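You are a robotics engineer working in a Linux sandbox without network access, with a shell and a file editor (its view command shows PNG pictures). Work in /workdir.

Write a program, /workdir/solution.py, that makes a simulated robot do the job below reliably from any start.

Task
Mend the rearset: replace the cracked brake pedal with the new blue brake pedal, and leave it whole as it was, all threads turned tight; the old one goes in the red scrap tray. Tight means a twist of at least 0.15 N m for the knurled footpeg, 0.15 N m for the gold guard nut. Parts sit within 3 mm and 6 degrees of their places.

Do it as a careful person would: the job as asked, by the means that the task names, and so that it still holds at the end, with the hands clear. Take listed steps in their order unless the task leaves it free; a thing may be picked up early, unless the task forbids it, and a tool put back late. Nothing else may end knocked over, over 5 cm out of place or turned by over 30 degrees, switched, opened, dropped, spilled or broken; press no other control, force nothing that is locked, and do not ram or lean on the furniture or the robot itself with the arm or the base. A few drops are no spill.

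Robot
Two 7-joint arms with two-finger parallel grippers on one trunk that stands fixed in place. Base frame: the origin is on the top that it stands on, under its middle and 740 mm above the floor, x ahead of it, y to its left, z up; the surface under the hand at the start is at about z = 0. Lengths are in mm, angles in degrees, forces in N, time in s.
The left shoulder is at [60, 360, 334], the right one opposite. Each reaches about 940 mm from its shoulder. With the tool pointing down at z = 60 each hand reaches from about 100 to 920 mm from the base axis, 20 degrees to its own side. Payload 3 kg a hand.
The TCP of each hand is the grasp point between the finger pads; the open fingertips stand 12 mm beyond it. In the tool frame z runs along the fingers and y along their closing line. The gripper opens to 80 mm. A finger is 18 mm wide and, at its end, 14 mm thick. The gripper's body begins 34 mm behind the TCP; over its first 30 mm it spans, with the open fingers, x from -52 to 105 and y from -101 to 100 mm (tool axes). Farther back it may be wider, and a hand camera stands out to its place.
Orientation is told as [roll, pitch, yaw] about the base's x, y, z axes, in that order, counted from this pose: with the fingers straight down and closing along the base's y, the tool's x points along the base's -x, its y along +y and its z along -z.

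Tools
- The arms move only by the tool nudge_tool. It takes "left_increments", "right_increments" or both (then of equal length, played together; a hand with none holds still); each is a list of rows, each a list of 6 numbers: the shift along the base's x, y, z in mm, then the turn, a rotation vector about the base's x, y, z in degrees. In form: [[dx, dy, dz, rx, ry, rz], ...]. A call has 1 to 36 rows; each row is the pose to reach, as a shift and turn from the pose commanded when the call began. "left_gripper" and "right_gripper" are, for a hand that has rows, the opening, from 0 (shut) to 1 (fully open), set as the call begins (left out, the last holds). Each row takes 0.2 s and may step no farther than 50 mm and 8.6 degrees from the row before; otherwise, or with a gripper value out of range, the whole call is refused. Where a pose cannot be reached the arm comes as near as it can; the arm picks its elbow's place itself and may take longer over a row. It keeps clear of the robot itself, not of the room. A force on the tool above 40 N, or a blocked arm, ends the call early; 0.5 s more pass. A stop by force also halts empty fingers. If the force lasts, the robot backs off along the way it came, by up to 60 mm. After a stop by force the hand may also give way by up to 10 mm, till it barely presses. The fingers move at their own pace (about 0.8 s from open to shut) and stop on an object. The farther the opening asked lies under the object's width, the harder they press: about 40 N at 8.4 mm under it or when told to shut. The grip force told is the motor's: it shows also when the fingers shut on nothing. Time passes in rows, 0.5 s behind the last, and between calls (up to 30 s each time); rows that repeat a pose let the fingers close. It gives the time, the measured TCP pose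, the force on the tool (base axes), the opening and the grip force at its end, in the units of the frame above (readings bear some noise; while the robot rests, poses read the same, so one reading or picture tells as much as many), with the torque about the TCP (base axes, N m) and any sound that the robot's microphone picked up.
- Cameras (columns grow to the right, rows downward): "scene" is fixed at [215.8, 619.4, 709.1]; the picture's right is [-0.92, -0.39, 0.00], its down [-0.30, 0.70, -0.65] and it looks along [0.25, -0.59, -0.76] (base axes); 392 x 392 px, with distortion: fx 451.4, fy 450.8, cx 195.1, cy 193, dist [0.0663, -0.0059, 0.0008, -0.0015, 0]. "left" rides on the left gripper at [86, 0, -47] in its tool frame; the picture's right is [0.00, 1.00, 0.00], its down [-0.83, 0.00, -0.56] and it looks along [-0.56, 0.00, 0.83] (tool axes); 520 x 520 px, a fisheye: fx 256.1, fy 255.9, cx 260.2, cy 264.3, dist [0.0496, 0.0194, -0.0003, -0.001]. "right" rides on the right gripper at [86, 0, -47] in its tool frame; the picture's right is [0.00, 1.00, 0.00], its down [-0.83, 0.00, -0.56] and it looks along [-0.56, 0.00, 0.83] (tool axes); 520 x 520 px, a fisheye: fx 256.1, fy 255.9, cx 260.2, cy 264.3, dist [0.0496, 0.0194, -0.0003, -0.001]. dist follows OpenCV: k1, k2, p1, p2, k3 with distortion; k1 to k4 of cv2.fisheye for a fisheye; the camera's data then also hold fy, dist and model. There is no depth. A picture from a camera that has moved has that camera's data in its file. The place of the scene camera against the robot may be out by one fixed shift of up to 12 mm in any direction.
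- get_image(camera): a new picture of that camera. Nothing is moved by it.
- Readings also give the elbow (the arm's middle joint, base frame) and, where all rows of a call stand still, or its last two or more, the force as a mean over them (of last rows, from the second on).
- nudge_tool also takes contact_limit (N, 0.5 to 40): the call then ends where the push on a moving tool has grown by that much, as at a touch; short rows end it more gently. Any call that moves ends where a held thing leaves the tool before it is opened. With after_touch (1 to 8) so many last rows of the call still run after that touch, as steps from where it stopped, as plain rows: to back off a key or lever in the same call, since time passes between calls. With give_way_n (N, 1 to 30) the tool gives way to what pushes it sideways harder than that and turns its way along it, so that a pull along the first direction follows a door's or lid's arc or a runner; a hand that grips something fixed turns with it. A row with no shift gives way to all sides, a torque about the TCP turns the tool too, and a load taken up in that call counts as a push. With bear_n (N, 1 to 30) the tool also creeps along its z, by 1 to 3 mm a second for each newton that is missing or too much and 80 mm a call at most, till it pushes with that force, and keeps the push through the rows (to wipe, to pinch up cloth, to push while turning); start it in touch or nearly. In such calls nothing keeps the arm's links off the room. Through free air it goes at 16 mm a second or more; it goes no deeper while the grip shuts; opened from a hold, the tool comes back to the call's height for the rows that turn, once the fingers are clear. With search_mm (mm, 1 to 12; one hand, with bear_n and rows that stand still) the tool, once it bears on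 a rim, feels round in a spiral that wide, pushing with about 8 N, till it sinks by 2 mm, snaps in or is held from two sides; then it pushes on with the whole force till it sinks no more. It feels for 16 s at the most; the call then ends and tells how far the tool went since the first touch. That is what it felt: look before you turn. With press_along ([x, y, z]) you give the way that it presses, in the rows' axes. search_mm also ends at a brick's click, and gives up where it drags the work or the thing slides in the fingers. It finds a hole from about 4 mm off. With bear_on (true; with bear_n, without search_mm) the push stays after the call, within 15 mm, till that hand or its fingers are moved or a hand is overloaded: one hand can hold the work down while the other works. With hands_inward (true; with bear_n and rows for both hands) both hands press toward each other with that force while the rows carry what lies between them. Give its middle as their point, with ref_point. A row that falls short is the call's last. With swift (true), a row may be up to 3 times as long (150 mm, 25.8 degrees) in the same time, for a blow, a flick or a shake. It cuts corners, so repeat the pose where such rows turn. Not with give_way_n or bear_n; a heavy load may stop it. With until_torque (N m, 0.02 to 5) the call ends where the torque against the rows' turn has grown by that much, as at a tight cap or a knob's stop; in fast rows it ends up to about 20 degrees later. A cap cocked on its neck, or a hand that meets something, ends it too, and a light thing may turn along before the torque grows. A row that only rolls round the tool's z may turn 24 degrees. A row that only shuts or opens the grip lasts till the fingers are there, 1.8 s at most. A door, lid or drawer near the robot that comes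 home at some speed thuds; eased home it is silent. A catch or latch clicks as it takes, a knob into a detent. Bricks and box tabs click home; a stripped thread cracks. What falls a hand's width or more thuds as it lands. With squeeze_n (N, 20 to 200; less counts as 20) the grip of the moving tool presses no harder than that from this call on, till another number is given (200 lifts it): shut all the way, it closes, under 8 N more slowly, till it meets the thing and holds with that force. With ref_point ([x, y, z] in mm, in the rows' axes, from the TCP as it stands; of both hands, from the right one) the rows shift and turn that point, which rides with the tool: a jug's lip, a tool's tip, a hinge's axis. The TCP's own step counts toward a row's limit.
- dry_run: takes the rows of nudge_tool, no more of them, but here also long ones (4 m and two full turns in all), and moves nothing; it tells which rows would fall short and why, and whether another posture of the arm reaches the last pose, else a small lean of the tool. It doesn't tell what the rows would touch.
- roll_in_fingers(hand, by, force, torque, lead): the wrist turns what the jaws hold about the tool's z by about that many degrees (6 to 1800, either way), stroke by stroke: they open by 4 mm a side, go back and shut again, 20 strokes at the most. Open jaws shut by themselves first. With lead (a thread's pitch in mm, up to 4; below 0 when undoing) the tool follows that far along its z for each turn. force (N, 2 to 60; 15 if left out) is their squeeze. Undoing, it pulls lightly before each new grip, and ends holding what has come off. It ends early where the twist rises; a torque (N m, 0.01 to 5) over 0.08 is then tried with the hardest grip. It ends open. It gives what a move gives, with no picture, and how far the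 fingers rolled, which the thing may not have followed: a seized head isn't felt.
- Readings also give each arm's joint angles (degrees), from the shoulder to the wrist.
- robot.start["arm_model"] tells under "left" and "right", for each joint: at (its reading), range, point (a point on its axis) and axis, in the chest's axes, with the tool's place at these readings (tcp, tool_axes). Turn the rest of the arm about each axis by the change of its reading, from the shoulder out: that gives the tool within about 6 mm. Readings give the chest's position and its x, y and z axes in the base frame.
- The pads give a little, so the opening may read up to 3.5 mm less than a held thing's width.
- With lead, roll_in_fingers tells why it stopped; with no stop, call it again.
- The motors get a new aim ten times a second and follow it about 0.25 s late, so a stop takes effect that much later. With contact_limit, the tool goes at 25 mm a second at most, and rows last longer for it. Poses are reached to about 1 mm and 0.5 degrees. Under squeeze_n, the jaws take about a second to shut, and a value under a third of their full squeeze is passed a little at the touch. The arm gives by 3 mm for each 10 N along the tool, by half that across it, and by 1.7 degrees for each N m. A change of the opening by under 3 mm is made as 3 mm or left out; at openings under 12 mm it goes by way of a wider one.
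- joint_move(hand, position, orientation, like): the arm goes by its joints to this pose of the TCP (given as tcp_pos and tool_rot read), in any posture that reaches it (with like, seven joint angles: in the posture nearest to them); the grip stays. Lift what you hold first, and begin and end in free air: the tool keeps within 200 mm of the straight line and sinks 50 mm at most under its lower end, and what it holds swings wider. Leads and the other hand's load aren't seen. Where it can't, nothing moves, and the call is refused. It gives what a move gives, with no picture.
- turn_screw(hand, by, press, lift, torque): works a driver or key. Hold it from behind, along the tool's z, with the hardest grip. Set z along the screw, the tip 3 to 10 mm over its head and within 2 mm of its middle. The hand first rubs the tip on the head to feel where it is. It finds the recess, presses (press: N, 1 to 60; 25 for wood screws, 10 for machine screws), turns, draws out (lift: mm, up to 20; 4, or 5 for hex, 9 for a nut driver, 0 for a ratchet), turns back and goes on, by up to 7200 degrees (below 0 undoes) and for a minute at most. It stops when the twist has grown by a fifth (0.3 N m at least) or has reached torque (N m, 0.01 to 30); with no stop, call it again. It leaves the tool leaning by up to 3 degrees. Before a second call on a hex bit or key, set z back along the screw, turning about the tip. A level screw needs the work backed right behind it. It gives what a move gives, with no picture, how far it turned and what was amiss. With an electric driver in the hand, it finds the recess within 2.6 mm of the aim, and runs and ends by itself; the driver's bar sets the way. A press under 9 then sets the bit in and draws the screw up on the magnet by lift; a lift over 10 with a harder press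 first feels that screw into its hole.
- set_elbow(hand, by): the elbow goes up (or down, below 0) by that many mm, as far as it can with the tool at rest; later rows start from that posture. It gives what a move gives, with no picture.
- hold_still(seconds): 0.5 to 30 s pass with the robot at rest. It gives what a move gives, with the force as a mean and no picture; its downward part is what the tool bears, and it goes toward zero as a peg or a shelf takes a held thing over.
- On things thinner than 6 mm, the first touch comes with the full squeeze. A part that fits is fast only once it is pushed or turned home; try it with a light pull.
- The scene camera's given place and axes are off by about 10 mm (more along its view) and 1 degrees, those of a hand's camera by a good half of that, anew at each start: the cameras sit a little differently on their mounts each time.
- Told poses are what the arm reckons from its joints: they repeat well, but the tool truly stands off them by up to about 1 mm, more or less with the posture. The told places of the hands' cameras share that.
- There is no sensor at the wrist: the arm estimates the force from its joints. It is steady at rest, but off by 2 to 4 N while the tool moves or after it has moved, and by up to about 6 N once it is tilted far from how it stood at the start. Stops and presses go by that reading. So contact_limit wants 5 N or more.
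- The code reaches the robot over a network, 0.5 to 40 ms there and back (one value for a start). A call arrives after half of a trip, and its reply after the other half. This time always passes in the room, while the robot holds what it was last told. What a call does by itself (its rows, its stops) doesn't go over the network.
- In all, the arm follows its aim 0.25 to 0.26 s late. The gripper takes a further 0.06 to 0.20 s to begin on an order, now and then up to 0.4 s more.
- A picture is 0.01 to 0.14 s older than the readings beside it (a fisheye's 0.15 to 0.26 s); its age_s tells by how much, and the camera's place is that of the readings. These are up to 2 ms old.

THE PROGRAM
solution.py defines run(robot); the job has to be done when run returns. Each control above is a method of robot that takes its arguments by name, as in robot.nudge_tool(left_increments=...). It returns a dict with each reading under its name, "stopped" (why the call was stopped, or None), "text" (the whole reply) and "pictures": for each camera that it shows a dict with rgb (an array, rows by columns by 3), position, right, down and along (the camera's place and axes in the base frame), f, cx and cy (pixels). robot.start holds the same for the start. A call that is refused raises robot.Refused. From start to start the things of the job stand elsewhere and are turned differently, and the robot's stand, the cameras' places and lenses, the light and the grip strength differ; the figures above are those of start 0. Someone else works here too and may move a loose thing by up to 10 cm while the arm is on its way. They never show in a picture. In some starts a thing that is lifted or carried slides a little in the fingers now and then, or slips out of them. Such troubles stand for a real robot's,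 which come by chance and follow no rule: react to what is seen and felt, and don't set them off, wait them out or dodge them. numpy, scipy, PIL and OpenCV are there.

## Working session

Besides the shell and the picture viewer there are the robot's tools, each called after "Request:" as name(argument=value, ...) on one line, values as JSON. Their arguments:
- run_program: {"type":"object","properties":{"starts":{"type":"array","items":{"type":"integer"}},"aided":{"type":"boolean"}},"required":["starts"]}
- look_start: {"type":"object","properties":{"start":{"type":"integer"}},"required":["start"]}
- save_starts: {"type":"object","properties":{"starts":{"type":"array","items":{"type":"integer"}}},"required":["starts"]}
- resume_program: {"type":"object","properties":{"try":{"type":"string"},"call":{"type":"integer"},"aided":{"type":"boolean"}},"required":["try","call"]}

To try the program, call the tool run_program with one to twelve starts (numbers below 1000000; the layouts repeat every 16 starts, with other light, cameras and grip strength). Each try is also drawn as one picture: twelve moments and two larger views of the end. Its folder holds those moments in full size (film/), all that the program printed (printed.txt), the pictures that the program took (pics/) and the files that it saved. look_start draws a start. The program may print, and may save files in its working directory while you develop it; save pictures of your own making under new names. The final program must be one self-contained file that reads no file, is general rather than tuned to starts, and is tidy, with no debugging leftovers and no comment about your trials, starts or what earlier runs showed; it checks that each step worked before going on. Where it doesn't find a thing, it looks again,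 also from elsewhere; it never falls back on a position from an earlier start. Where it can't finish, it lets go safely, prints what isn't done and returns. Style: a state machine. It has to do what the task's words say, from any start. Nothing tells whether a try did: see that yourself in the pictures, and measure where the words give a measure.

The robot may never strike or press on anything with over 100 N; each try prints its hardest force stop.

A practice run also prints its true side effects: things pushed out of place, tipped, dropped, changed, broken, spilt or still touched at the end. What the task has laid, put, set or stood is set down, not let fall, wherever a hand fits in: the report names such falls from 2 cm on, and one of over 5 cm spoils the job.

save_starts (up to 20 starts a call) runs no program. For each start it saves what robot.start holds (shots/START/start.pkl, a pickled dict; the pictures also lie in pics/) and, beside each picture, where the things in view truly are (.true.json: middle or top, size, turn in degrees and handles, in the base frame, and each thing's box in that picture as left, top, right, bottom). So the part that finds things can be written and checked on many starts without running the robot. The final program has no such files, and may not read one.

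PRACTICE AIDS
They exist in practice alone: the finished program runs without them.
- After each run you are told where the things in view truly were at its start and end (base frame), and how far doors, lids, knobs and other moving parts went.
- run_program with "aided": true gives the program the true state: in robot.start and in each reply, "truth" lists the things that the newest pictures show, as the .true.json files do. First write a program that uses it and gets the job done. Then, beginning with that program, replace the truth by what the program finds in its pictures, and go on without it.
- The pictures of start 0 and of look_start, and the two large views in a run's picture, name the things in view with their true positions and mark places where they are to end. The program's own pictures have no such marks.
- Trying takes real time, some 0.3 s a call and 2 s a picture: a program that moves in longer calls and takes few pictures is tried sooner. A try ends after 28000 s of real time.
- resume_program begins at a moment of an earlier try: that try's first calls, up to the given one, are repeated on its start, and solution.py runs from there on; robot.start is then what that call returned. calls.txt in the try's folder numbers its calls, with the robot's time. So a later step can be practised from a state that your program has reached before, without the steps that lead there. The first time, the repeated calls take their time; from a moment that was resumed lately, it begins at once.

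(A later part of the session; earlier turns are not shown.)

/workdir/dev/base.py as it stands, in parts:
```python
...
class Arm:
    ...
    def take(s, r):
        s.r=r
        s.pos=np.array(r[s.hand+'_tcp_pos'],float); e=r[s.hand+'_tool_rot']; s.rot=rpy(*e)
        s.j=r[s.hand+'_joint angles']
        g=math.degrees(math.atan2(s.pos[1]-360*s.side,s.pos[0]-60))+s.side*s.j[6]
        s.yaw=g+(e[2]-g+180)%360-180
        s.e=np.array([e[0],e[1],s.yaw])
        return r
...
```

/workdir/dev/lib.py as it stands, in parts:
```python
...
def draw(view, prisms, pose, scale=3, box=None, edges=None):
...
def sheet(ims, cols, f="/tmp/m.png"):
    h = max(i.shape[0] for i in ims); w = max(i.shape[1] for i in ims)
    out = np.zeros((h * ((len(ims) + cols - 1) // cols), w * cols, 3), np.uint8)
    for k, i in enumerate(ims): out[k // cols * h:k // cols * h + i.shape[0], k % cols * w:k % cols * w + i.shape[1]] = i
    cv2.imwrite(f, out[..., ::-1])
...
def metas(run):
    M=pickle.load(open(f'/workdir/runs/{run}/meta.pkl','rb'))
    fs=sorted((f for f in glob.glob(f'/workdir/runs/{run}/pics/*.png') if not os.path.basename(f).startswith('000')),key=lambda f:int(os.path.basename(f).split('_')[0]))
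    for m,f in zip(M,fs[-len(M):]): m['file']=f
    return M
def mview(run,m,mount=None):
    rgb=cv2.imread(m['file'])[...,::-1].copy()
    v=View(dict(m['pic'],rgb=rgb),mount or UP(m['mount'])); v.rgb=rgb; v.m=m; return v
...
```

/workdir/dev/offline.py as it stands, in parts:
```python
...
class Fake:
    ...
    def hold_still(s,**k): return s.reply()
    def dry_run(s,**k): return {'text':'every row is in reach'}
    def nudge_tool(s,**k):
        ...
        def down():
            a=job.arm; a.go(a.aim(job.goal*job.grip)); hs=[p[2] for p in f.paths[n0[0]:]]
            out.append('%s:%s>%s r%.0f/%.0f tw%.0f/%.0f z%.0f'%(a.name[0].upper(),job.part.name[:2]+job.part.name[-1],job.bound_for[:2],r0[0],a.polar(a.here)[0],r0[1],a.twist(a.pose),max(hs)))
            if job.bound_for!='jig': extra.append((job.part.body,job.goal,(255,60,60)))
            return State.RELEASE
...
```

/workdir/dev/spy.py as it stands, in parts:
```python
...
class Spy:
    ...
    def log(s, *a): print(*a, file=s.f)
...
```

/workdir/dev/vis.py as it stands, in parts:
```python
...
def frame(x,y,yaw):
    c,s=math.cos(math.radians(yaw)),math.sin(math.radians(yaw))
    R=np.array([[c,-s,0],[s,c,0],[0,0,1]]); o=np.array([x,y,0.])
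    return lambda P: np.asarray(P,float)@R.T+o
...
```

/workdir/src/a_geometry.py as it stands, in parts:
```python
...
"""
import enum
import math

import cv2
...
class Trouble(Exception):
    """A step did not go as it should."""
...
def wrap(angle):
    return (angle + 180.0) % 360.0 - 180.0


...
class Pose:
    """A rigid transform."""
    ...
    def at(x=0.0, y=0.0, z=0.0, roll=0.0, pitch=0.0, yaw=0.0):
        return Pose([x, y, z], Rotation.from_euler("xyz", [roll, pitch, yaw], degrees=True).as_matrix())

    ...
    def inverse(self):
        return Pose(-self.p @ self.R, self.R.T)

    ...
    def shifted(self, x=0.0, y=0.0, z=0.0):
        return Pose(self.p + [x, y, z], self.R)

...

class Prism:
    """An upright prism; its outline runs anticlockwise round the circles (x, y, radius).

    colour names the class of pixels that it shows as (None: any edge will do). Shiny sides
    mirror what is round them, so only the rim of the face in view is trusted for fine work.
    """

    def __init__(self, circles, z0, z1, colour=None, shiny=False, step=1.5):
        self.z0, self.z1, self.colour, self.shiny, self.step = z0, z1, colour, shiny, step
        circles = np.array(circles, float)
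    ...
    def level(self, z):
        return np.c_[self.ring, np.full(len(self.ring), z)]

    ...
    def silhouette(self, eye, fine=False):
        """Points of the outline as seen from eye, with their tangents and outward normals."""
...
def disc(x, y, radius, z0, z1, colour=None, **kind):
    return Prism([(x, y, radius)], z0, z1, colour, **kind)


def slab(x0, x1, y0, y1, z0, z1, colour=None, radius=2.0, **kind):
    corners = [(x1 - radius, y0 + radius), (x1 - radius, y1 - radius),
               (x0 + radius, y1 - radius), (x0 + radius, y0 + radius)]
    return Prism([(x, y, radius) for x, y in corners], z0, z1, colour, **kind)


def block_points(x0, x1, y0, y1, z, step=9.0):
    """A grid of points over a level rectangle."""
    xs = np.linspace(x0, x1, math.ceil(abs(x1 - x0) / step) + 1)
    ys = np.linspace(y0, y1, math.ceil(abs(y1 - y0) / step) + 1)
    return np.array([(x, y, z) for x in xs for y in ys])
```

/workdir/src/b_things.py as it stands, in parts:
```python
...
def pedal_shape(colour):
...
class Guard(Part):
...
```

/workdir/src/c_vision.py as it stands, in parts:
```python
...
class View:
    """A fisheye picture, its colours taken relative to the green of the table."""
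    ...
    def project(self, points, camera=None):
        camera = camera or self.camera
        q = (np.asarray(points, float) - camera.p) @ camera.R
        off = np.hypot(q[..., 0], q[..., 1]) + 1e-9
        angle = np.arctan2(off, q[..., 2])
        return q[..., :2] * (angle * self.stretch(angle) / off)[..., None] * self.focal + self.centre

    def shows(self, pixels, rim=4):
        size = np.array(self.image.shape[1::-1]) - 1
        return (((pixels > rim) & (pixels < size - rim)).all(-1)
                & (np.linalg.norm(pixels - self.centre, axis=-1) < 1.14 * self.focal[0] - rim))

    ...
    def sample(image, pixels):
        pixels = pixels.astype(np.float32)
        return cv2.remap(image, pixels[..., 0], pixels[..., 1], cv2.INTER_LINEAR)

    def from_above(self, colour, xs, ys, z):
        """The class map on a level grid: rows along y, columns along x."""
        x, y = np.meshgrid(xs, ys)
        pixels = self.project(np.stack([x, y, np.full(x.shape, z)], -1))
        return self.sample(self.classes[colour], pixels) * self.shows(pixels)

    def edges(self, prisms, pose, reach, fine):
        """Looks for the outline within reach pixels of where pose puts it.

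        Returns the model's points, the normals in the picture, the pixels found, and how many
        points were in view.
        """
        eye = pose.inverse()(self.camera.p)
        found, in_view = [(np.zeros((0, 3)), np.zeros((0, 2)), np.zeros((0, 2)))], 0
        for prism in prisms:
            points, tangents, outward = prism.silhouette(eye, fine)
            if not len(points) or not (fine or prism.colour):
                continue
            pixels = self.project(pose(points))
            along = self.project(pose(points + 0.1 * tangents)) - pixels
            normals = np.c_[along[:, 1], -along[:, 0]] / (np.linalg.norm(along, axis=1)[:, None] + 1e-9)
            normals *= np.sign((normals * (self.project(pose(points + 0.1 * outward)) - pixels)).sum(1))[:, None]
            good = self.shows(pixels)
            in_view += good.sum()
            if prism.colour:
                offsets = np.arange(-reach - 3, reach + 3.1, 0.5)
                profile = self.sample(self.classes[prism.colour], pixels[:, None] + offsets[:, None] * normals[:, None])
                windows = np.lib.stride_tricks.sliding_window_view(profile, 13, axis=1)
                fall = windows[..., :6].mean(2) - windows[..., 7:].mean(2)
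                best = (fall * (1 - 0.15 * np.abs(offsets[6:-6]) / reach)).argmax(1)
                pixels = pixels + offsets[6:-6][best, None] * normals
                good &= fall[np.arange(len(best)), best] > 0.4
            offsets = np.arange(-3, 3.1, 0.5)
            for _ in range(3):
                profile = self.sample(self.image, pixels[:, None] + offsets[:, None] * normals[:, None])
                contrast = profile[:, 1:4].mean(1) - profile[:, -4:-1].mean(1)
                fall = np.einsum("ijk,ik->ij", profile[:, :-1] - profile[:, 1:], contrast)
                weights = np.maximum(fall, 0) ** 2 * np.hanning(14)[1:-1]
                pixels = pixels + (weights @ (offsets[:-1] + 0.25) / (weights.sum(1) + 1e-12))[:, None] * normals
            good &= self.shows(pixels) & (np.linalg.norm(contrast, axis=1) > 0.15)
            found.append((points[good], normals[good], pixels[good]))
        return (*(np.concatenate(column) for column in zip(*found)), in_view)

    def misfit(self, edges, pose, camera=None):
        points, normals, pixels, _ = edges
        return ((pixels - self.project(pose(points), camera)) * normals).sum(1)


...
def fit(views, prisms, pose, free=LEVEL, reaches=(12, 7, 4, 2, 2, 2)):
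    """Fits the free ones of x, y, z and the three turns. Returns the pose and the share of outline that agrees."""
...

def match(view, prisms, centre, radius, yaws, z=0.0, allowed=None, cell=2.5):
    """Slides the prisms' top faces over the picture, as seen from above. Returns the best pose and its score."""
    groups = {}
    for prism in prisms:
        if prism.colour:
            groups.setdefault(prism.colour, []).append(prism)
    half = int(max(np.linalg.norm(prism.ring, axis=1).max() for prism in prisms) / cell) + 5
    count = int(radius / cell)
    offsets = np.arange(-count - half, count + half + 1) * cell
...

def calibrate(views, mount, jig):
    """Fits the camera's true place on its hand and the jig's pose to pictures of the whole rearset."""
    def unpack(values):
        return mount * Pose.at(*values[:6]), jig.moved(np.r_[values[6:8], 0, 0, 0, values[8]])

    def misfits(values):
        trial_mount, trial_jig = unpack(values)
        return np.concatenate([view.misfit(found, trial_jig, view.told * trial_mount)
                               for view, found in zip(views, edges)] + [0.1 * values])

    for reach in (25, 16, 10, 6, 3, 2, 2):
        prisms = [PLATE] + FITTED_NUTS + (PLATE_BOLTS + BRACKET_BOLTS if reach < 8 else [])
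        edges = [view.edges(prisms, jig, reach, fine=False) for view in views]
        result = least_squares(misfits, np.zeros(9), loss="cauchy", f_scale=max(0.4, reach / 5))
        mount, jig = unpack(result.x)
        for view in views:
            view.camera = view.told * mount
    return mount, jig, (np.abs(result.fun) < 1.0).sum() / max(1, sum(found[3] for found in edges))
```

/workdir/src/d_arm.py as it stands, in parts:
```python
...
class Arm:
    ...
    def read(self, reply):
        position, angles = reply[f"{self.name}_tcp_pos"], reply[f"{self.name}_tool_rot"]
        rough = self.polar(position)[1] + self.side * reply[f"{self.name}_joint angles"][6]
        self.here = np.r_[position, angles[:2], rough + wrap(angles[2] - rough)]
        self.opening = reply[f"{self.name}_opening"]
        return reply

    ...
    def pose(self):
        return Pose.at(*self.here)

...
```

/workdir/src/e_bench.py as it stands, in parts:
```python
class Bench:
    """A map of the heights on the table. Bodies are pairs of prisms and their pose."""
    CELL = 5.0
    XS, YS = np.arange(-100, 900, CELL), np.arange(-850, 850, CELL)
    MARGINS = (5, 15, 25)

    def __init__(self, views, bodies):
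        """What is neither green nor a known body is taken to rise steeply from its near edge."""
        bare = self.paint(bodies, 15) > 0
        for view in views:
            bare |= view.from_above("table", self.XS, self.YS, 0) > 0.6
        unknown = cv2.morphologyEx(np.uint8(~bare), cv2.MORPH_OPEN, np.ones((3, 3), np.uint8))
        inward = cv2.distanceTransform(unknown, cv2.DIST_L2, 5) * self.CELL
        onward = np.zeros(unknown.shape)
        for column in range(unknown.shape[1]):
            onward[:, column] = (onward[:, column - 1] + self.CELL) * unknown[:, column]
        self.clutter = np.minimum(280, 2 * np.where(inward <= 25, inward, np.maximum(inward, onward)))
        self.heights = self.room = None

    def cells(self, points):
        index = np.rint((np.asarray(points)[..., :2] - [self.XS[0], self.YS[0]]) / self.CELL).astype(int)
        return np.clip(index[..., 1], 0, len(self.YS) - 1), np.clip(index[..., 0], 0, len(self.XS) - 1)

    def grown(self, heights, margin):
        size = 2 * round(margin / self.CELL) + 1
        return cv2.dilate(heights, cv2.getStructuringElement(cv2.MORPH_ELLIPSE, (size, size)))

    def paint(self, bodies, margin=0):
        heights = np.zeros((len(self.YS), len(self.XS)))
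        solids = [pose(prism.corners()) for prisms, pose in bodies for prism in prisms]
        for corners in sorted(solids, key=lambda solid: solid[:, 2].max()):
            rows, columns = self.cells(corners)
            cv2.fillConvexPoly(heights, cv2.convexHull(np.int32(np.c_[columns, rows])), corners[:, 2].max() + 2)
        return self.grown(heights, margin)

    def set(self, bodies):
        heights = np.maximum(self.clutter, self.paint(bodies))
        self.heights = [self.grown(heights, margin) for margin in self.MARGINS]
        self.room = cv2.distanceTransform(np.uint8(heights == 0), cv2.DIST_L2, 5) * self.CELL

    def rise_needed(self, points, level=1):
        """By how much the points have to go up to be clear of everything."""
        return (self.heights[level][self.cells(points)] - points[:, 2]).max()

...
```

```bash
cd /workdir && cat > dev/drops.py <<'E'
exec(open('/workdir/dev/lib.py').read())
KEY={"footpeg": "footpeg", "heel guard": "heel", "cracked pedal": "cracked", "blue pedal": "blue"}
def drops():
    """(run, part name, truth, metas) for each test drop"""
    import re
    for d in sorted(glob.glob('/workdir/runs/014_*')):
        run=os.path.basename(d); M={m['n']:m for m in metas(run)}; cur=None; out=[]
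        for l in open(d+'/log.txt'):
            if l.startswith('DROP'): cur=[l[5:].strip(),None,[]]; out.append(cur)
            elif l.startswith('PLAN'): cur=None
            elif cur and ' PIC ' in l: cur[2].append(M[int(l.split()[0])])
            elif cur and l.startswith('RESULT'):
                t=eval(re.match(r'RESULT (.*) h (\d+) (.*)',l)[3]); cur[1]=t and t[1]
        for c in out:
            if c[1]: yield (run,*c)
E
cat > /tmp/t2.py <<'E'
exec(open('/workdir/dev/drops.py').read())
ims=[]
for run,n,t,ms in drops():
    if len(ms)==3:
        print(run,n,t['centre'],t['yaw'],t['tilt'])
        for m in ms[1:]:
            v=mview(run,m); x,y=np.int32(v.project(t['centre'])); b=45 if 'nut' in n else 110 if 'peg' in n else 190
            im=cv2.copyMakeBorder(v.rgb,200,200,200,200,0)[y+200-b:y+200+b,x+200-b:x+200+b]
            ims.append(cv2.resize(im,(200,200),interpolation=cv2.INTER_CUBIC)[::-1,::-1])
sheet(ims,6)
E
python3 /tmp/t2.py
```

```text
014_start11 footpeg [387.0, -56.0, 12.0] -28.0 90
014_start11 guard nut 1 [147.0, 118.0, 10.0] -134.0 90
014_start15 cracked pedal [415.0, -287.0, 34.0] -89.0 7
014_start16 blue pedal [289.0, -305.0, 16.0] -54.0 90
014_start16 footpeg [432.0, -54.0, 12.0] 55.0 90
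014_start16 guard nut 2 [381.0, -70.0, 10.0] -15.0 90
014_start17 footpeg [368.0, 65.0, 12.0] 2.0 90
014_start21 footpeg [391.0, -2.0, 12.0] 146.0 90
014_start24 footpeg [434.0, 41.0, 12.0] 140.0 90
014_start24 guard nut 1 [434.0, -137.0, 8.0] 6.0 180
014_start24 cracked pedal [489.0, 256.0, 33.0] 75.0 7
014_start26 footpeg [435.0, 21.0, 12.0] -40.0 90
014_start7 guard nut 1 [395.0, 227.0, 8.0] -134.0 180
```

View /tmp/m.png

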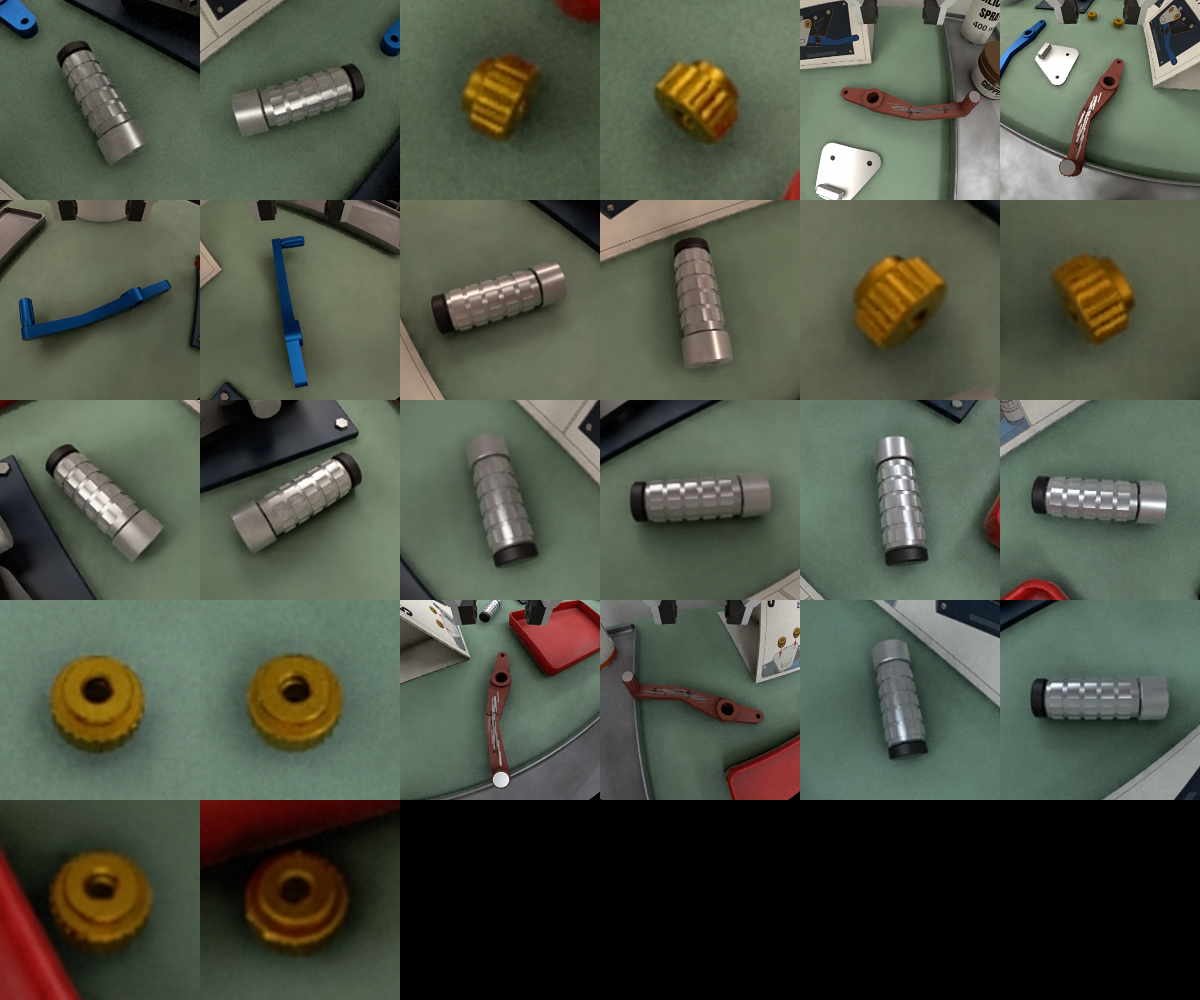

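```bash
cd /workdir && cp -r src /tmp/src_v1 && python3 - <<'E'
p='src/c_vision.py'; s=open(p).read()
a=s.index('    def edges(self'); b=s.index('    def misfit(self')
s=s[:a]+'''    def edges(self, prisms, pose, reach, fine):
        """Looks for the outline within reach pixels of where pose puts it.

        Returns the model's points, the normals in the picture, the pixels found, and how many
        points were in view.
        """
        eye = pose.inverse()(self.camera.p)
        hulls = [cv2.convexHull(np.float32(self.project(pose(prism.corners())))) for prism in prisms]
        found, in_view = [(np.zeros((0, 3)), np.zeros((0, 2)), np.zeros((0, 2)))], 0
        for prism in prisms:
            points, tangents, outward = prism.silhouette(eye, fine)
            if not len(points) or not (fine or prism.colour):
                continue
            pixels = self.project(pose(points))
            along = self.project(pose(points + 0.1 * tangents)) - pixels
            normals = np.c_[along[:, 1], -along[:, 0]] / (np.linalg.norm(along, axis=1)[:, None] + 1e-9)
            normals *= np.sign((normals * (self.project(pose(points + 0.1 * outward)) - pixels)).sum(1))[:, None]
            good = self.shows(pixels)
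            for other, hull in zip(prisms, hulls):
                if other is not prism and prism.colour and other.colour == prism.colour:
                    good &= [cv2.pointPolygonTest(hull, pixel, True) < 0.5 for pixel in pixels.tolist()]
            in_view += good.sum()
            if prism.colour:
                offsets = np.arange(-reach - 3, reach + 3.1, 0.5)
                profile = self.sample(self.classes[prism.colour], pixels[:, None] + offsets[:, None] * normals[:, None])
                windows = np.lib.stride_tricks.sliding_window_view(profile, 13, axis=1)
                fall = windows[..., :6].mean(2) - windows[..., 7:].mean(2)
                best = (fall * (1 - 0.15 * np.abs(offsets[6:-6]) / reach)).argmax(1)
                pixels = pixels + offsets[6:-6][best, None] * normals
                good &= fall[np.arange(len(best)), best] > 0.4
            offsets = np.arange(-3, 3.1, 0.5)
            for _ in range(3):
                profile = self.sample(self.image, pixels[:, None] + offsets[:, None] * normals[:, None])
                contrast = profile[:, 1:4].mean(1) - profile[:, -4:-1].mean(1)
                fall = np.einsum("ijk,ik->ij", profile[:, :-1] - profile[:, 1:], contrast)
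                weights = np.maximum(fall, 0) ** 2 * np.hanning(14)[1:-1]
                pixels = pixels + (weights @ (offsets[:-1] + 0.25) / (weights.sum(1) + 1e-12))[:, None] * normals
            good &= self.shows(pixels) & (np.linalg.norm(contrast, axis=1) > 0.15)
            found.append((points[good], normals[good], pixels[good]))
        return (*(np.concatenate(column) for column in zip(*found)), in_view)

'''+s[b:]
a=s.index('def match('); b=s.index('def calibrate(')
s=s[:a]+'''def match(views, prisms, stances, centre, radius, cell=2.5, allowed=None):
    """Slides the prisms, in each stance, over the pictures as seen from above. Returns the best pose and its score."""
    groups = {}
    for prism in prisms:
        if prism.colour:
            groups.setdefault(prism.colour, []).append(prism)
    half = int(max(np.linalg.norm(prism.corners(), axis=1).max() for prism in prisms) / cell) + 5
    count = int(radius / cell)
    offsets = np.arange(-count - half, count + half + 1) * cell
    x, y = np.meshgrid(centre[0] + offsets[half:-half], centre[1] + offsets[half:-half])
    barred = np.zeros(x.shape, bool) if allowed is None else ~allowed(np.stack([x, y], -1))

    @functools.cache
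    def seen(colour, z):
        return sum(view.from_above(colour, centre[0] + offsets, centre[1] + offsets, z) for view in views) / len(views)

    best_pose, best_score = None, -np.inf
    for stance in stances:
        score = 0
        for colour, group in groups.items():
            inside = np.zeros((2 * half + 1,) * 2, np.uint8)
            for prism in group:
                corners = np.rint(stance(prism.corners())[:, :2] / cell + half).astype(np.int32)
                cv2.fillConvexPoly(inside, cv2.convexHull(corners), 1)
            around = cv2.dilate(inside, np.ones((7, 7), np.uint8)) - inside
            template = (inside / inside.sum() - around / around.sum()).astype(np.float32)
            top = max(stance(group[0].level(z))[:, 2].mean() for z in (group[0].z0, group[0].z1))
            score = score + cv2.matchTemplate(seen(colour, round(top)), template, cv2.TM_CCORR) / len(groups)
        score[barred] = -1
        i = np.unravel_index(score.argmax(), score.shape)
        if score[i] > best_score:
            best_pose, best_score = stance.shifted(x[i], y[i]), score[i]
    return best_pose, best_score


def headings(stance=Pose.at(), step=6):
    """The stance turned about the upright, all the way round."""
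    return [Pose.at(z=stance.p[2], yaw=yaw) * Pose(np.zeros(3), stance.R) for yaw in range(0, 360, step)]


'''+s[b:]
open(p,'w').write(s)
p='src/a_geometry.py'; s=open(p).read()
s=s.replace("import enum\n","import enum\nimport functools\n"); open(p,'w').write(s)
E
cat > /tmp/t3.py <<'E'
exec(open('/workdir/dev/drops.py').read())
def rest(shape,roll=0,pitch=0):
    p=Pose.at(roll=roll,pitch=pitch); return p.shifted(z=-min(p(q.corners())[:,2].min() for q in shape))
cap=disc(0,0,12.5,72.8,78.6,'black'); peg=[disc(0,0,12.3,0,71.5,'grey',step=2),cap]
nut=[disc(0,0,11,4.5,13.9,'gold'),disc(0,0,8.25,0.3,4.5,'gold')]
def rests(n):
    if 'peg' in n: return [('up',[cap],[Pose.at()]),('ly',peg,headings(Pose.at(z=12.3,pitch=90)))]
    if 'nut' in n: return [('up',nut,[Pose.at()]),('ly',nut,headings(Pose.at(z=10.8,pitch=90),10)),('dn',nut,[Pose.at(z=15,pitch=180)])]
    if 'heel' in n: return [('up',Guard.shape,headings())]
    s=pedal_shape('blue' if 'blue' in n else 'rust')
    return [('up',s,headings()),('B',s,headings(rest(s,90,-7.9))),('A',s,headings(rest(s,-90,6.5)))]
C={'peg':[0,0,40],'nut':[0,0,7.5],'pedal':[37.7,-4,23]}
for run,n,t,ms in drops():
    if len(ms)==3:
        vs=[mview(run,m) for m in ms[1:]]; c=np.array(t['centre']); t0=time.time(); s='%s %s t%d'%(run[9:],n[:9],t['tilt'])
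        for name,shape,st in rests(n):
            p,sc=match(vs,shape,st,c,80 if 'nut' not in n else 40,1.5 if 'nut' in n else 2.5); p,q=fit(vs,shape,p)
            p2,sc2=match(vs,shape,[a.shifted(z=z) for a in st for z in range(0,70,6)],c,80 if 'nut' not in n else 40,1.5 if 'nut' in n else 2.5); p2,q2=fit(vs,shape,p2,(0,1,2,5)); p3,q3=fit(vs,shape,p2,range(6))
            k=[v for kk,v in C.items() if kk in n][0]
            s+=' |%s s%.2f q%.2f/%.2f/%.2f'%(name,sc,q,q2,q3)
            if q3>.45: s+=' e%s z%.1f t%.0f'%(np.round(p(k)-c)[:2].astype(int),p2.p[2]-st[0].p[2],p3.tilt)
        print(s,'%.0fs'%(time.time()-t0))
E
python3 /tmp/t3.py
```

```text
11 footpeg t90 |up s0.35 q0.09/0.04/0.09 |ly s0.72 q0.47/0.47/0.45 e[ 1 -1] z-0.2 t90 2s
11 guard nut t90 |up s0.79 q0.57/0.58/0.62 e[ 2 -1] z0.6 t18 |ly s0.83 q0.92/0.94/0.95 e[1 0] z-0.4 t87 |dn s0.80 q0.46/0.56/0.66 e[0 1] z3.9 t162 1s
15 cracked p t7 |up s0.65 q0.58/0.48/0.91 e[-3 -1] z7.1 t8 |B s0.32 q0.13/0.26/0.91 e[-18   0] z-6.0 t8 |A s0.38 q0.16/0.13/0.39 5s
16 blue peda t90 |up s0.47 q0.12/0.16/0.16 |B s0.75 q0.66/0.64/0.64 e[-1 -1] z1.3 t90 |A s0.63 q0.40/0.40/0.36 5s
16 footpeg t90 |up s0.44 q0.09/0.15/0.18 |ly s0.59 q0.46/0.46/0.45 e[-1  0] z-0.3 t89 2s
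16 guard nut t90 |up s0.78 q0.57/0.59/0.66 e[1 1] z0.5 t14 |ly s0.82 q0.88/0.87/0.98 e[1 0] z0.1 t87 |dn s0.80 q0.45/0.58/0.62 e[1 0] z4.0 t167 1s
17 footpeg t90 |up s0.29 q0.11/0.16/0.16 |ly s0.69 q0.52/0.51/0.51 e[1 0] z-0.3 t90 2s
21 footpeg t90 |up s0.38 q0.13/0.13/0.16 |ly s0.71 q0.32/0.38/0.38 2s
24 footpeg t90 |up s0.37 q0.19/0.18/0.36 |ly s0.72 q0.43/0.43/0.43 2s
24 guard nut t180 |up s0.74 q0.55/1.00/1.00 e[2 1] z-4.5 t2 |ly s0.73 q0.30/0.47/0.52 e[0 2] z-6.2 t101 |dn s0.86 q0.75/1.00/1.00 e[1 1] z-1.1 t178 1s
24 cracked p t7 |up s0.70 q0.58/0.56/0.93 e[0 2] z2.5 t7 |B s0.39 q0.11/0.18/0.17 |A s0.41 q0.11/0.12/0.61 e[-18  -1] z0.6 t21 5s
26 footpeg t90 |up s0.32 q0.09/0.33/0.60 e[-81  54] z73.5 t9 |ly s0.72 q0.38/0.45/0.42 2s
7 guard nut t180 |up s0.67 q0.56/0.79/0.82 e[ 0 -2] z-4.3 t3 |ly s0.66 q0.24/0.48/0.48 e[ 1 -1] z-5.9 t99 |dn s0.74 q0.80/0.79/0.78 e[1 0] z-0.9 t176 1s
```

```bash
cd /workdir && cat > /tmp/t4.py <<'E'
exec(open('/workdir/dev/drops.py').read())
cap=disc(0,0,12.4,72.5,79.3,'black'); ims=[]
for rb,zc,z1 in((12.3,14,71.5),(11.9,14.5,70),(11.6,14.5,70),(11.3,14.5,70)):
  peg=[disc(0,0,rb,zc+2,z1,'grey',step=2),disc(0,0,12.4,0.5,zc,'grey',step=2),cap]; out=[]
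  for run,n,t,ms in drops():
    if len(ms)==3 and 'peg' in n:
        vs=[mview(run,m) for m in ms[1:]]; c=np.array(t['centre'])
        p,sc=match(vs,peg,headings(Pose.at(z=12.3,pitch=90)),c,80); p,q=fit(vs,peg,p); out.append(round(q,2))
        if rb==11.6 and len(ims)<4:
            e=vs[1].edges(peg,p,2,True)[2]; ims.append(draw(vs[1],peg,p,2,190,e))
  print(rb,out)
sheet(ims,2)
E
python3 /tmp/t4.py
```

```text
12.3 [np.float64(0.44), np.float64(0.44), np.float64(0.45), np.float64(0.39), np.float64(0.44), np.float64(0.44)]
11.9 [np.float64(0.47), np.float64(0.39), np.float64(0.48), np.float64(0.37), np.float64(0.45), np.float64(0.41)]
11.6 [np.float64(0.43), np.float64(0.34), np.float64(0.45), np.float64(0.34), np.float64(0.41), np.float64(0.36)]
11.3 [np.float64(0.41), np.float64(0.31), np.float64(0.39), np.float64(0.35), np.float64(0.37), np.float64(0.32)]
```

View /tmp/m.png

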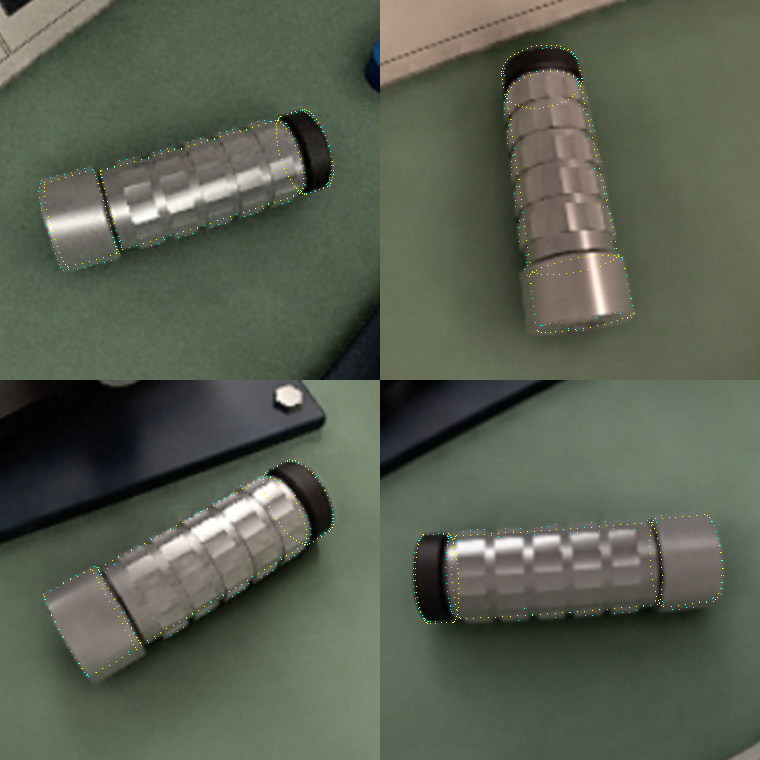

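```bash
cd /workdir && python3 - <<'E'
# geometry: headings moves here
p='src/c_vision.py'; s=open(p).read()
a=s.index('def headings('); b=s.index('def calibrate(')
s=s[:a]+s[b:]
s=s.replace('''    def from_above(self''','''    def ignore(self, prisms, pose):
        """Wipes a known thing from the class maps."""
        for prism in prisms:
            if prism.colour:
                hull = cv2.convexHull(np.int32(np.rint(self.project(pose(prism.corners())))))
                cv2.fillConvexPoly(self.classes[prism.colour], hull, 0)
                cv2.polylines(self.classes[prism.colour], [hull], True, 0, thickness=9)

    def from_above(self''')
open(p,'w').write(s)
p='src/a_geometry.py'; s=open(p).read()
s=s.replace('''class Prism:
''','''def headings(stance=Pose.at(), step=6):
    """The stance turned about the upright, all the way round."""
    return [Pose.at(yaw=yaw) * stance for yaw in range(0, 360, step)]


class Prism:
''').replace("import enum\nimport functools\n","import contextlib\nimport enum\nimport functools\nimport itertools\n")
s+='''def corners_of(prisms):
    return np.vstack([prism.corners()[::3] for prism in prisms])


'''
open(p,'w').write(s)
E
cat > src/b_things.py <<'E'
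# ---------------------------------------------------------------------------- the things
# The jig's frame: origin on the table under the pedal's pivot, x along the fitted pedal.

STUDS = ((-74.0, 46.0), (-24.0, 52.0))
PLATE = slab(-110.2, 110.2, -58.1, 102.1, 2.1, 5.9, "navy", step=4)
PLATE_BOLTS = [disc(x, y, 4.4, 10.9, 11.1, "steel") for x in (-99.3, 99.3) for y in (-47.15, 91.15)]
BRACKET_BOLTS = [disc(6.1, 66.1, 5.6, 34.4, 34.6, "steel"), disc(50.25, 75.1, 5.6, 34.4, 34.6, "steel")]
FITTED_NUTS = [disc(x, y, 11, 63.5, 72.9, "gold", step=2) for x, y in STUDS]
JIG_BODY = [PLATE, *PLATE_BOLTS, slab(-92, 66, -20, 90, 0, 36), slab(-82, -16, -8, 100, 0, 55),
            disc(0, 0, 8, 0, 61), *(disc(x, y, 4, 0, 70) for x, y in STUDS)]
TRAY = [slab(-75, 75, -115, 115, 7, 30, "red", radius=14, step=4)]
TRAY_FLOOR = 4.0
TRAY_BODY = [slab(-75, 75, -115, 115, 0, TRAY_FLOOR), slab(-75, -65, -115, 115, 0, 30), slab(65, 75, -115, 115, 0, 30),
             slab(-75, 75, -115, -105, 0, 30), slab(-75, 75, 105, 115, 0, 30)]
ROBOT_BODY = [disc(0, 0, 62, 0, 900, step=8)] + [
    prism for y in (-360, 360) for prism in (disc(60, y, 78, 0, 420, step=8), slab(-100, 60, y - 100, y + 100, 0, 100))]

PALM = np.vstack([block_points(-32, 32, -104, 104, 34), block_points(-105, 0, -28, 28, 32),
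                  block_points(0, 52, -50, 50, 50)])
WRIST = disc(0, 0, 140, 0, 175, step=20).level(175)
JAW_ROOM = 18.0


def finger_points(opening):
    """Points under the fingers, in the hand frame."""
    return np.vstack([block_points(-9, 9, side * opening / 2, side * (opening / 2 + out), z, step=4)
                      for side in (1, -1) for out, z in ((14, -12), (45, 10))])


def palm_points(hand):
    """Points under the rest of the hand; where it leans, the wrist may come low as well."""
    return np.vstack([PALM, WRIST]) if hand.tilt > 25 else PALM


class Grip:
    """The hand's pose in a part's frame, what the shut jaws read, and the stance that the part is set down in."""

    def __init__(self, hand, width, stance=Pose.at()):
        self.hand, self.width, self.stance = hand, width, stance
        self.fingers = finger_points(width + JAW_ROOM)


def all_round(x, y, z, width):
    return [Grip(Pose.at(x, y, z, yaw=yaw), width) for yaw in range(0, 360, 15)]


class Part:
    """A loose part. Its frame has the origin on its underside, below the place to grip.

    shape: what the cameras look for; rests: shape and stances for each way that it can lie, upright first.
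    body: what the hand keeps clear of; gap: the room that it wants round it on the table.
    grips: those that serve on the jig; spare_grips: those that only serve to shift it on the table.
    stem: the middle and width of a round stretch by which it is raised when it has fallen over.
    tipping: the tilt from which it falls back on its foot.
    seat: its place in the jig's frame; entry: the height of its underside where it meets its stud.
    probes: the offsets (x, y, yaw) at which it is offered to its studs.
    place: "jig", "table", "tray", "hand", "lost", or "astray" where it is found but has to be put straight.
    """
    pitch, thread = 0.0, 0.0
    gap, stem, spare_grips = 60.0, None, ()
    probes = [(0, 0, 0), (0, 0, 0)]

    def __init__(self, name, seat):
        self.name, self.seat = name, seat
        self.pose, self.place = None, "jig"
        self.corners = corners_of(self.body)
        self.height = self.corners[:, 2].max()

    def lowest(self, pose):
        return pose(self.corners)[:, 2].min()

    def resting(self, pose):
        """The stance that has the attitude of pose."""
        return Pose([0, 0, pose.p[2] - self.lowest(pose)], pose.R)

    def settled(self, planned, met):
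        """The hand's pose once the jaws have shut; their grooves centre what is round."""
        return Pose([*planned.p[:2], met.p[2]], met.R)

    def grips_at(self, pose):
        """The grips that get the part on from pose, and those that only shift it."""
        if pose.tilt < 30:
            return self.grips, self.spare_grips
        if not self.stem:
            return [], []
        middle, width = self.stem
        fingers, raising, shifting = finger_points(width), [], []
        along = math.degrees(math.atan2(pose.R[1, 2], pose.R[0, 2]))
        for yaw, lean in itertools.product(range(0, 360, 180 if pose.tilt < 150 else 30), (0, -15, 30, 45, 50)):
            hand = Pose.at(*pose(middle), pitch=lean, yaw=along + yaw)
            hand = pose.inverse() * hand.shifted(z=max(0, self.lowest(pose) + 1.5 - hand(fingers)[:, 2].min()))
            stance = self.best_stance(hand, fingers)
            if stance.tilt < (self.tipping if pose.tilt < 150 else 112):
                raising.append(Grip(hand, width, stance))
            if lean == 0:
                shifting.append(Grip(hand, width, self.resting(pose)))
        return raising, shifting

    def best_stance(self, held, fingers):
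        """The most upright stance in which a leaning hand, at held in the part's frame, can set the part down."""
        stances = []
        for lean in range(-50, 76, 2):
            hand = Pose.at(pitch=lean)
            pose = hand * held.inverse()
            floor = min(self.lowest(pose), hand(fingers)[:, 2].min())
            if hand(palm_points(hand))[:, 2].min() > floor + 6:
                stances.append(Pose([0, 0, pose.p[2] - floor], pose.R))
        return min(stances, key=lambda stance: stance.tilt)


class Footpeg(Part):
    shape = [disc(0, 0, 12.5, 72.8, 78.6, "black")]
    rests = [(shape, [Pose.at()]),
             ([disc(0, 0, 12.3, 0, 71.5, "grey", step=2)] + shape, headings(Pose.at(z=12.3, pitch=90)))]
    body, gap = [disc(0, 0, 12.5, 0, 80)], 160.0
    grips, stem, tipping = all_round(0, 0, 56, 23.0), ((0, 0, 62), 23.0), 2.5
    entry, pitch, thread = 61.0, 1.5, 7.0


class Nut(Part):
    shape = [disc(0, 0, 11, 4.5, 13.9, "gold"), disc(0, 0, 8.25, 0.3, 4.5, "gold")]
    rests = [(shape, [Pose.at()]), (shape, headings(Pose.at(z=10.8, pitch=90), 10)), (shape, [Pose.at(z=14, pitch=180)])]
    body = [disc(0, 0, 11, 4.5, 14.5), disc(0, 0, 8.25, 0, 4.5)]
    grips, stem, tipping = all_round(0, 0, 13.5, 20.5), ((0, 0, 9), 20.5), 28.0
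    entry, pitch, thread = 70.0, 1.0, 6.2


class Guard(Part):
    outline = [(-11.7, 46.4, 16.8), (-11.9, -1.5, 11.7), (12.2, -3.5, 11.7), (40.8, 51.0, 13.1)]
    shape = [Prism(outline, 0, 4.5, "grey", shiny=True),
             disc(-10, 43, 3.4, 4.4, 4.5, step=0.5), disc(40, 49, 3.4, 4.4, 4.5, step=0.5)]
    rests = [(shape, headings())]
    body = [Prism(outline, 0, 5), slab(-16, 16, -6, 6, 5, 19)]
    grips = [Grip(Pose.at(z=19, yaw=yaw), 11.3) for yaw in (0, 180)]
    entry, probes = 70.0, [(0, 0, 0), (0.8, 0, 0), (-0.8, 0, 0), (0, 0.8, 0), (0, -0.8, 0)]

    def settled(self, planned, met):
        """The pads square up its flat fin."""
        return Pose([met.p[0], 0, met.p[2]], planned.R @ Pose.at(0, 0, 0, *met.angles[:2]).R)


def pedal_shape(colour):
    knee, toe = (60.3, -15.9, 7.4), (123.0, -7.7, 8.7)
    return [Prism([(-46, 6, 8.9), (0, 0, 13.1)], 0, 12, colour, shiny=True),
            Prism([(0, 0, 15.0), knee], 0, 12, colour, shiny=True),
            Prism([knee, toe], 0, 12, colour, shiny=True),
            disc(0, 0, 14.8, 0, 14.3, colour, shiny=True),
            disc(*toe[:2], 6.8, 12, 45.4, colour, shiny=True),
            disc(-46, 6, 3.4, 11.9, 12, step=0.5)]


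class Pedal(Part):
    body, gap = pedal_shape(None)[:5], 100.0
    grips = [Grip(Pose.at(z=14, yaw=yaw), 29.3) for yaw in (-8, 172)]
    spare_grips, stem, tipping = all_round(123.0, -7.7, 36, 14.7), ((123.0, -7.7, 37), 14.7), 12.0
    entry, probes = 48.0, [(0, 0, 0), (0, 0, 1.2), (0, 0, -1.2), (0, 0, 0)]

    def __init__(self, name, colour):
        super().__init__(name, Pose.at(z=31))
        self.shape = pedal_shape(colour)
        sides = [Pose.at(), Pose.at(roll=90, pitch=-7.9), Pose.at(roll=-90, pitch=6.5)]
        self.rests = [(self.shape, headings(self.resting(side))) for side in sides]


E
cat > src/d_arm.py <<'E'
# ---------------------------------------------------------------------------- moving

class Arm:
    """One arm with its gripper and camera.

    here and all aims are (x, y, z, roll, pitch, yaw), with a yaw that runs on past half a
    turn as the wrist does. Twist is the yaw counted from the middle of the wrist's range.
    """
    NEAR, FAR, KEEP_OFF, HIGH = 328.0, 770.0, 215.0, 430.0
    TWIST, STROKE = 145.0, 220.0

    def __init__(self, robot, name):
        self.robot, self.name, self.side = robot, name, 1 if name == "left" else -1
        self.shoulder, self.other_shoulder = np.array([[60.0, 360.0 * self.side], [60.0, -360.0 * self.side]])
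        self.mount, self.jig, self.resting = Pose.at(), None, False
        self.here = self.opening = self.joints = None
        self.read(robot.start)

    def read(self, reply):
        position, angles = reply[f"{self.name}_tcp_pos"], reply[f"{self.name}_tool_rot"]
        self.joints, self.opening = reply[f"{self.name}_joint angles"], reply[f"{self.name}_opening"]
        rough = self.polar(position)[1] + self.side * self.joints[6]
        self.here = np.r_[position, angles[:2], rough + wrap(angles[2] - rough)]
        return reply

    @property
    def pose(self):
        return Pose.at(*self.here)

    def polar(self, point):
        x, y = point[0] - self.shoulder[0], point[1] - self.shoulder[1]
        return math.hypot(x, y), math.degrees(math.atan2(y, x))

    def mid_yaw(self, point):
        return self.polar(point)[1] - 45 * self.side

    def twist(self, pose):
        return wrap(pose.yaw - self.mid_yaw(pose.p))

    def twisted(self, point, twist):
        """The pose of an upright hand at point."""
        return Pose.at(*point, yaw=self.mid_yaw(point) + twist)

    def aim(self, pose):
        return np.r_[pose.p, pose.angles[:2], self.mid_yaw(pose.p) + self.twist(pose)]

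    def strain(self, pose):
        """How hard pose is to reach: 0 with ease, infinite where it can't be."""
        wrist = pose([0, 0, 200])
        radius, twist = self.polar(wrist)[0], abs(self.twist(pose))
        apart = min(np.linalg.norm(point[:2] - self.other_shoulder) for point in (pose.p, wrist))
        if not self.NEAR <= radius <= self.FAR or twist > self.TWIST or apart < self.KEEP_OFF:
            return math.inf
        pointing_back = max(0, radius - self.polar(pose.p)[0])
        return 4 * max(0, 360 - radius, radius - 720, 250 - apart) + max(0, twist - 100) + pointing_back

    def within_reach(self, pose):
        """The nearest pose that an upright hand can take."""
        place = pose.p[:2]
        for centre, near, far in ((self.other_shoulder, self.KEEP_OFF + 10, 2000), (self.shoulder, self.NEAR + 5, self.FAR)):
            radius = np.linalg.norm(place - centre)
            place = centre + (place - centre) * np.clip(radius, near, far) / radius
        return self.twisted([*place, pose.p[2]], np.clip(self.twist(pose), -self.TWIST, self.TWIST))

    def route(self, start, end, step=40.0, turn=7.5):
        """Aims from start to end, on an arc round the shoulder."""
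        a, b = np.r_[self.polar(start), start[2:]], np.r_[self.polar(end), end[2:]]
        length = math.hypot(b[0] - a[0], math.radians(b[1] - a[1]) * max(a[0], b[0]), b[2] - a[2])
        count = max(1, math.ceil(length / step), math.ceil(np.linalg.norm(b[3:] - a[3:]) / turn))
        aims = np.linspace(a, b, count + 1)[1:]
        bearing = np.radians(aims[:, 1])
        aims[:, :2] = self.shoulder + aims[:, :1] * np.c_[np.cos(bearing), np.sin(bearing)]
        return aims

    def through(self, stations, step, turn=7.5):
        return np.vstack([self.route(a, b, step, turn) for a, b in zip([self.here, *stations], stations)])

    def rows(self, aims):
        """Rows count from the measured pose, so each call also takes out the error left by the last."""
        origin, poses = self.pose, [Pose.at(*aim) for aim in aims]
        return {f"{self.name}_increments": [
            np.r_[pose.p - origin.p, Rotation.from_matrix(pose.R @ origin.R.T).as_rotvec(degrees=True)].tolist()
            for pose in poses]}

    def can_pass(self, stations):
        return "fall short" not in self.robot.dry_run(**self.rows(self.through(stations, 120, 40)[:36]))["text"]

    def play(self, aims, **options):
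        self.resting = False
        return self.read(self.robot.nudge_tool(**self.rows(aims), **options))["stopped"]

    def play_freely(self, aims):
        stop = self.play([*aims, aims[-1]])
        if stop:
            raise Trouble(f"the {self.name} arm was stopped: {stop}")
        if np.linalg.norm(self.here - aims[-1]) > 15:
            raise Trouble(f"the {self.name} arm can't reach its aim")

    def go(self, aim, step=40.0):
        """A move through free air."""
        for _ in range(3):
            aims = self.route(self.here, aim, step)
            for first in range(0, len(aims), 22):
                self.play_freely(aims[first:first + 22])
            if np.linalg.norm(self.here - aim) < 2.5:
                return
        raise Trouble(f"the {self.name} arm falls short of its aim")

    def at_height(self, z):
        return np.r_[self.here[:2], z, self.here[3:]]

    def feel(self, aim, step, limit=6.0):
        """A slow move that ends at a touch. Tells whether there was one."""
        return bool(self.play(self.route(self.here, aim, max(step, abs(aim[2] - self.here[2]) / 33)),
                              contact_limit=limit))

    def feel_for_hole(self):
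        self.play([self.here] * 5, bear_n=8, search_mm=4)

    def jaws(self, opening):
        if abs(opening - self.opening) > 1.5:
            self.play([self.here], squeeze_n=200, **{f"{self.name}_gripper": min(1.0, opening / 80)})

    def stroke_start(self, point, way):
        """Where a stroke begins that does a thread up (way 1) or undoes it (-1)."""
        return self.twisted(point, way * self.STROKE / 2)

    def wind_back(self, point, way):
        aim = self.aim(self.stroke_start(point, way))
        self.play_freely([*self.route(self.here, np.r_[self.here[:5], aim[5]], turn=16), aim])

    def roll(self, way, pitch, **options):
        """Rolls what is between the jaws through one stroke. Returns why it stopped, and the turns made."""
        reply = self.read(self.robot.roll_in_fingers(hand=self.name, by=way * self.STROKE, lead=way * pitch, **options))
        return reply["stopped"] or "", abs(reply.get("fingers rolled", 0)) / 360

    def pause(self, seconds=0.5):
        self.read(self.robot.hold_still(seconds=seconds))

    def look(self):
        self.pause()
        return View(self.robot.get_image(camera=self.name)["pictures"][self.name], self.mount)

    def untangle(self):
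        """Brings the arm back to its usual posture, should the upper arm have rolled over."""
        if abs(self.joints[2]) > 95:
            self.rest()
            bearing = self.polar(self.here)[1]
            like = [-self.side * bearing, -15, 0, 120, 0, 75, self.side * (self.here[5] - bearing)]
            self.read(self.robot.joint_move(hand=self.name, position=self.here[:3].tolist(),
                                            orientation=[0, 0, wrap(self.here[5])], like=like))

    def rest(self):
        """Up, and out to the arm's own side."""
        if not self.resting:
            self.go(np.r_[self.here[:2], max(250, self.here[2]), self.here[3:]])
            self.go(self.aim(self.within_reach(Pose.at(*self.here[:2], self.HIGH, yaw=self.here[5]))))
            self.go(self.aim(Pose.at(430, 620 * self.side, self.HIGH, yaw=35 * self.side)))
            self.resting = True


E
python3 - <<'E'
p='/workdir/src/e_bench.py'; s=open(p).read()
s=s.replace("self.heights = self.room = None","self.heights = self.padded = self.room = None")
s=s.replace('''        heights = np.maximum(self.clutter, self.paint(bodies))
        self.heights = [self.grown(heights, margin) for margin in self.MARGINS]
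        self.room = cv2.distanceTransform(np.uint8(heights == 0), cv2.DIST_L2, 5) * self.CELL
''','''        self.heights = np.maximum(self.clutter, self.paint(bodies))
        self.padded = [self.grown(self.heights, margin) for margin in self.MARGINS]
        self.room = cv2.distanceTransform(np.uint8(self.heights == 0), cv2.DIST_L2, 5) * self.CELL
''').replace('''    def rise_needed(self, points, level=1):''','''    def rise_needed(self, points, level=0):''').replace("self.heights[level][self.cells(points)]","self.padded[level][self.cells(points)]")
s=s.replace("class Bench:","# ---------------------------------------------------------------------------- planning\n\nclass Bench:")
open(p,'w').write(s)
E
```

```text
(no output)
```

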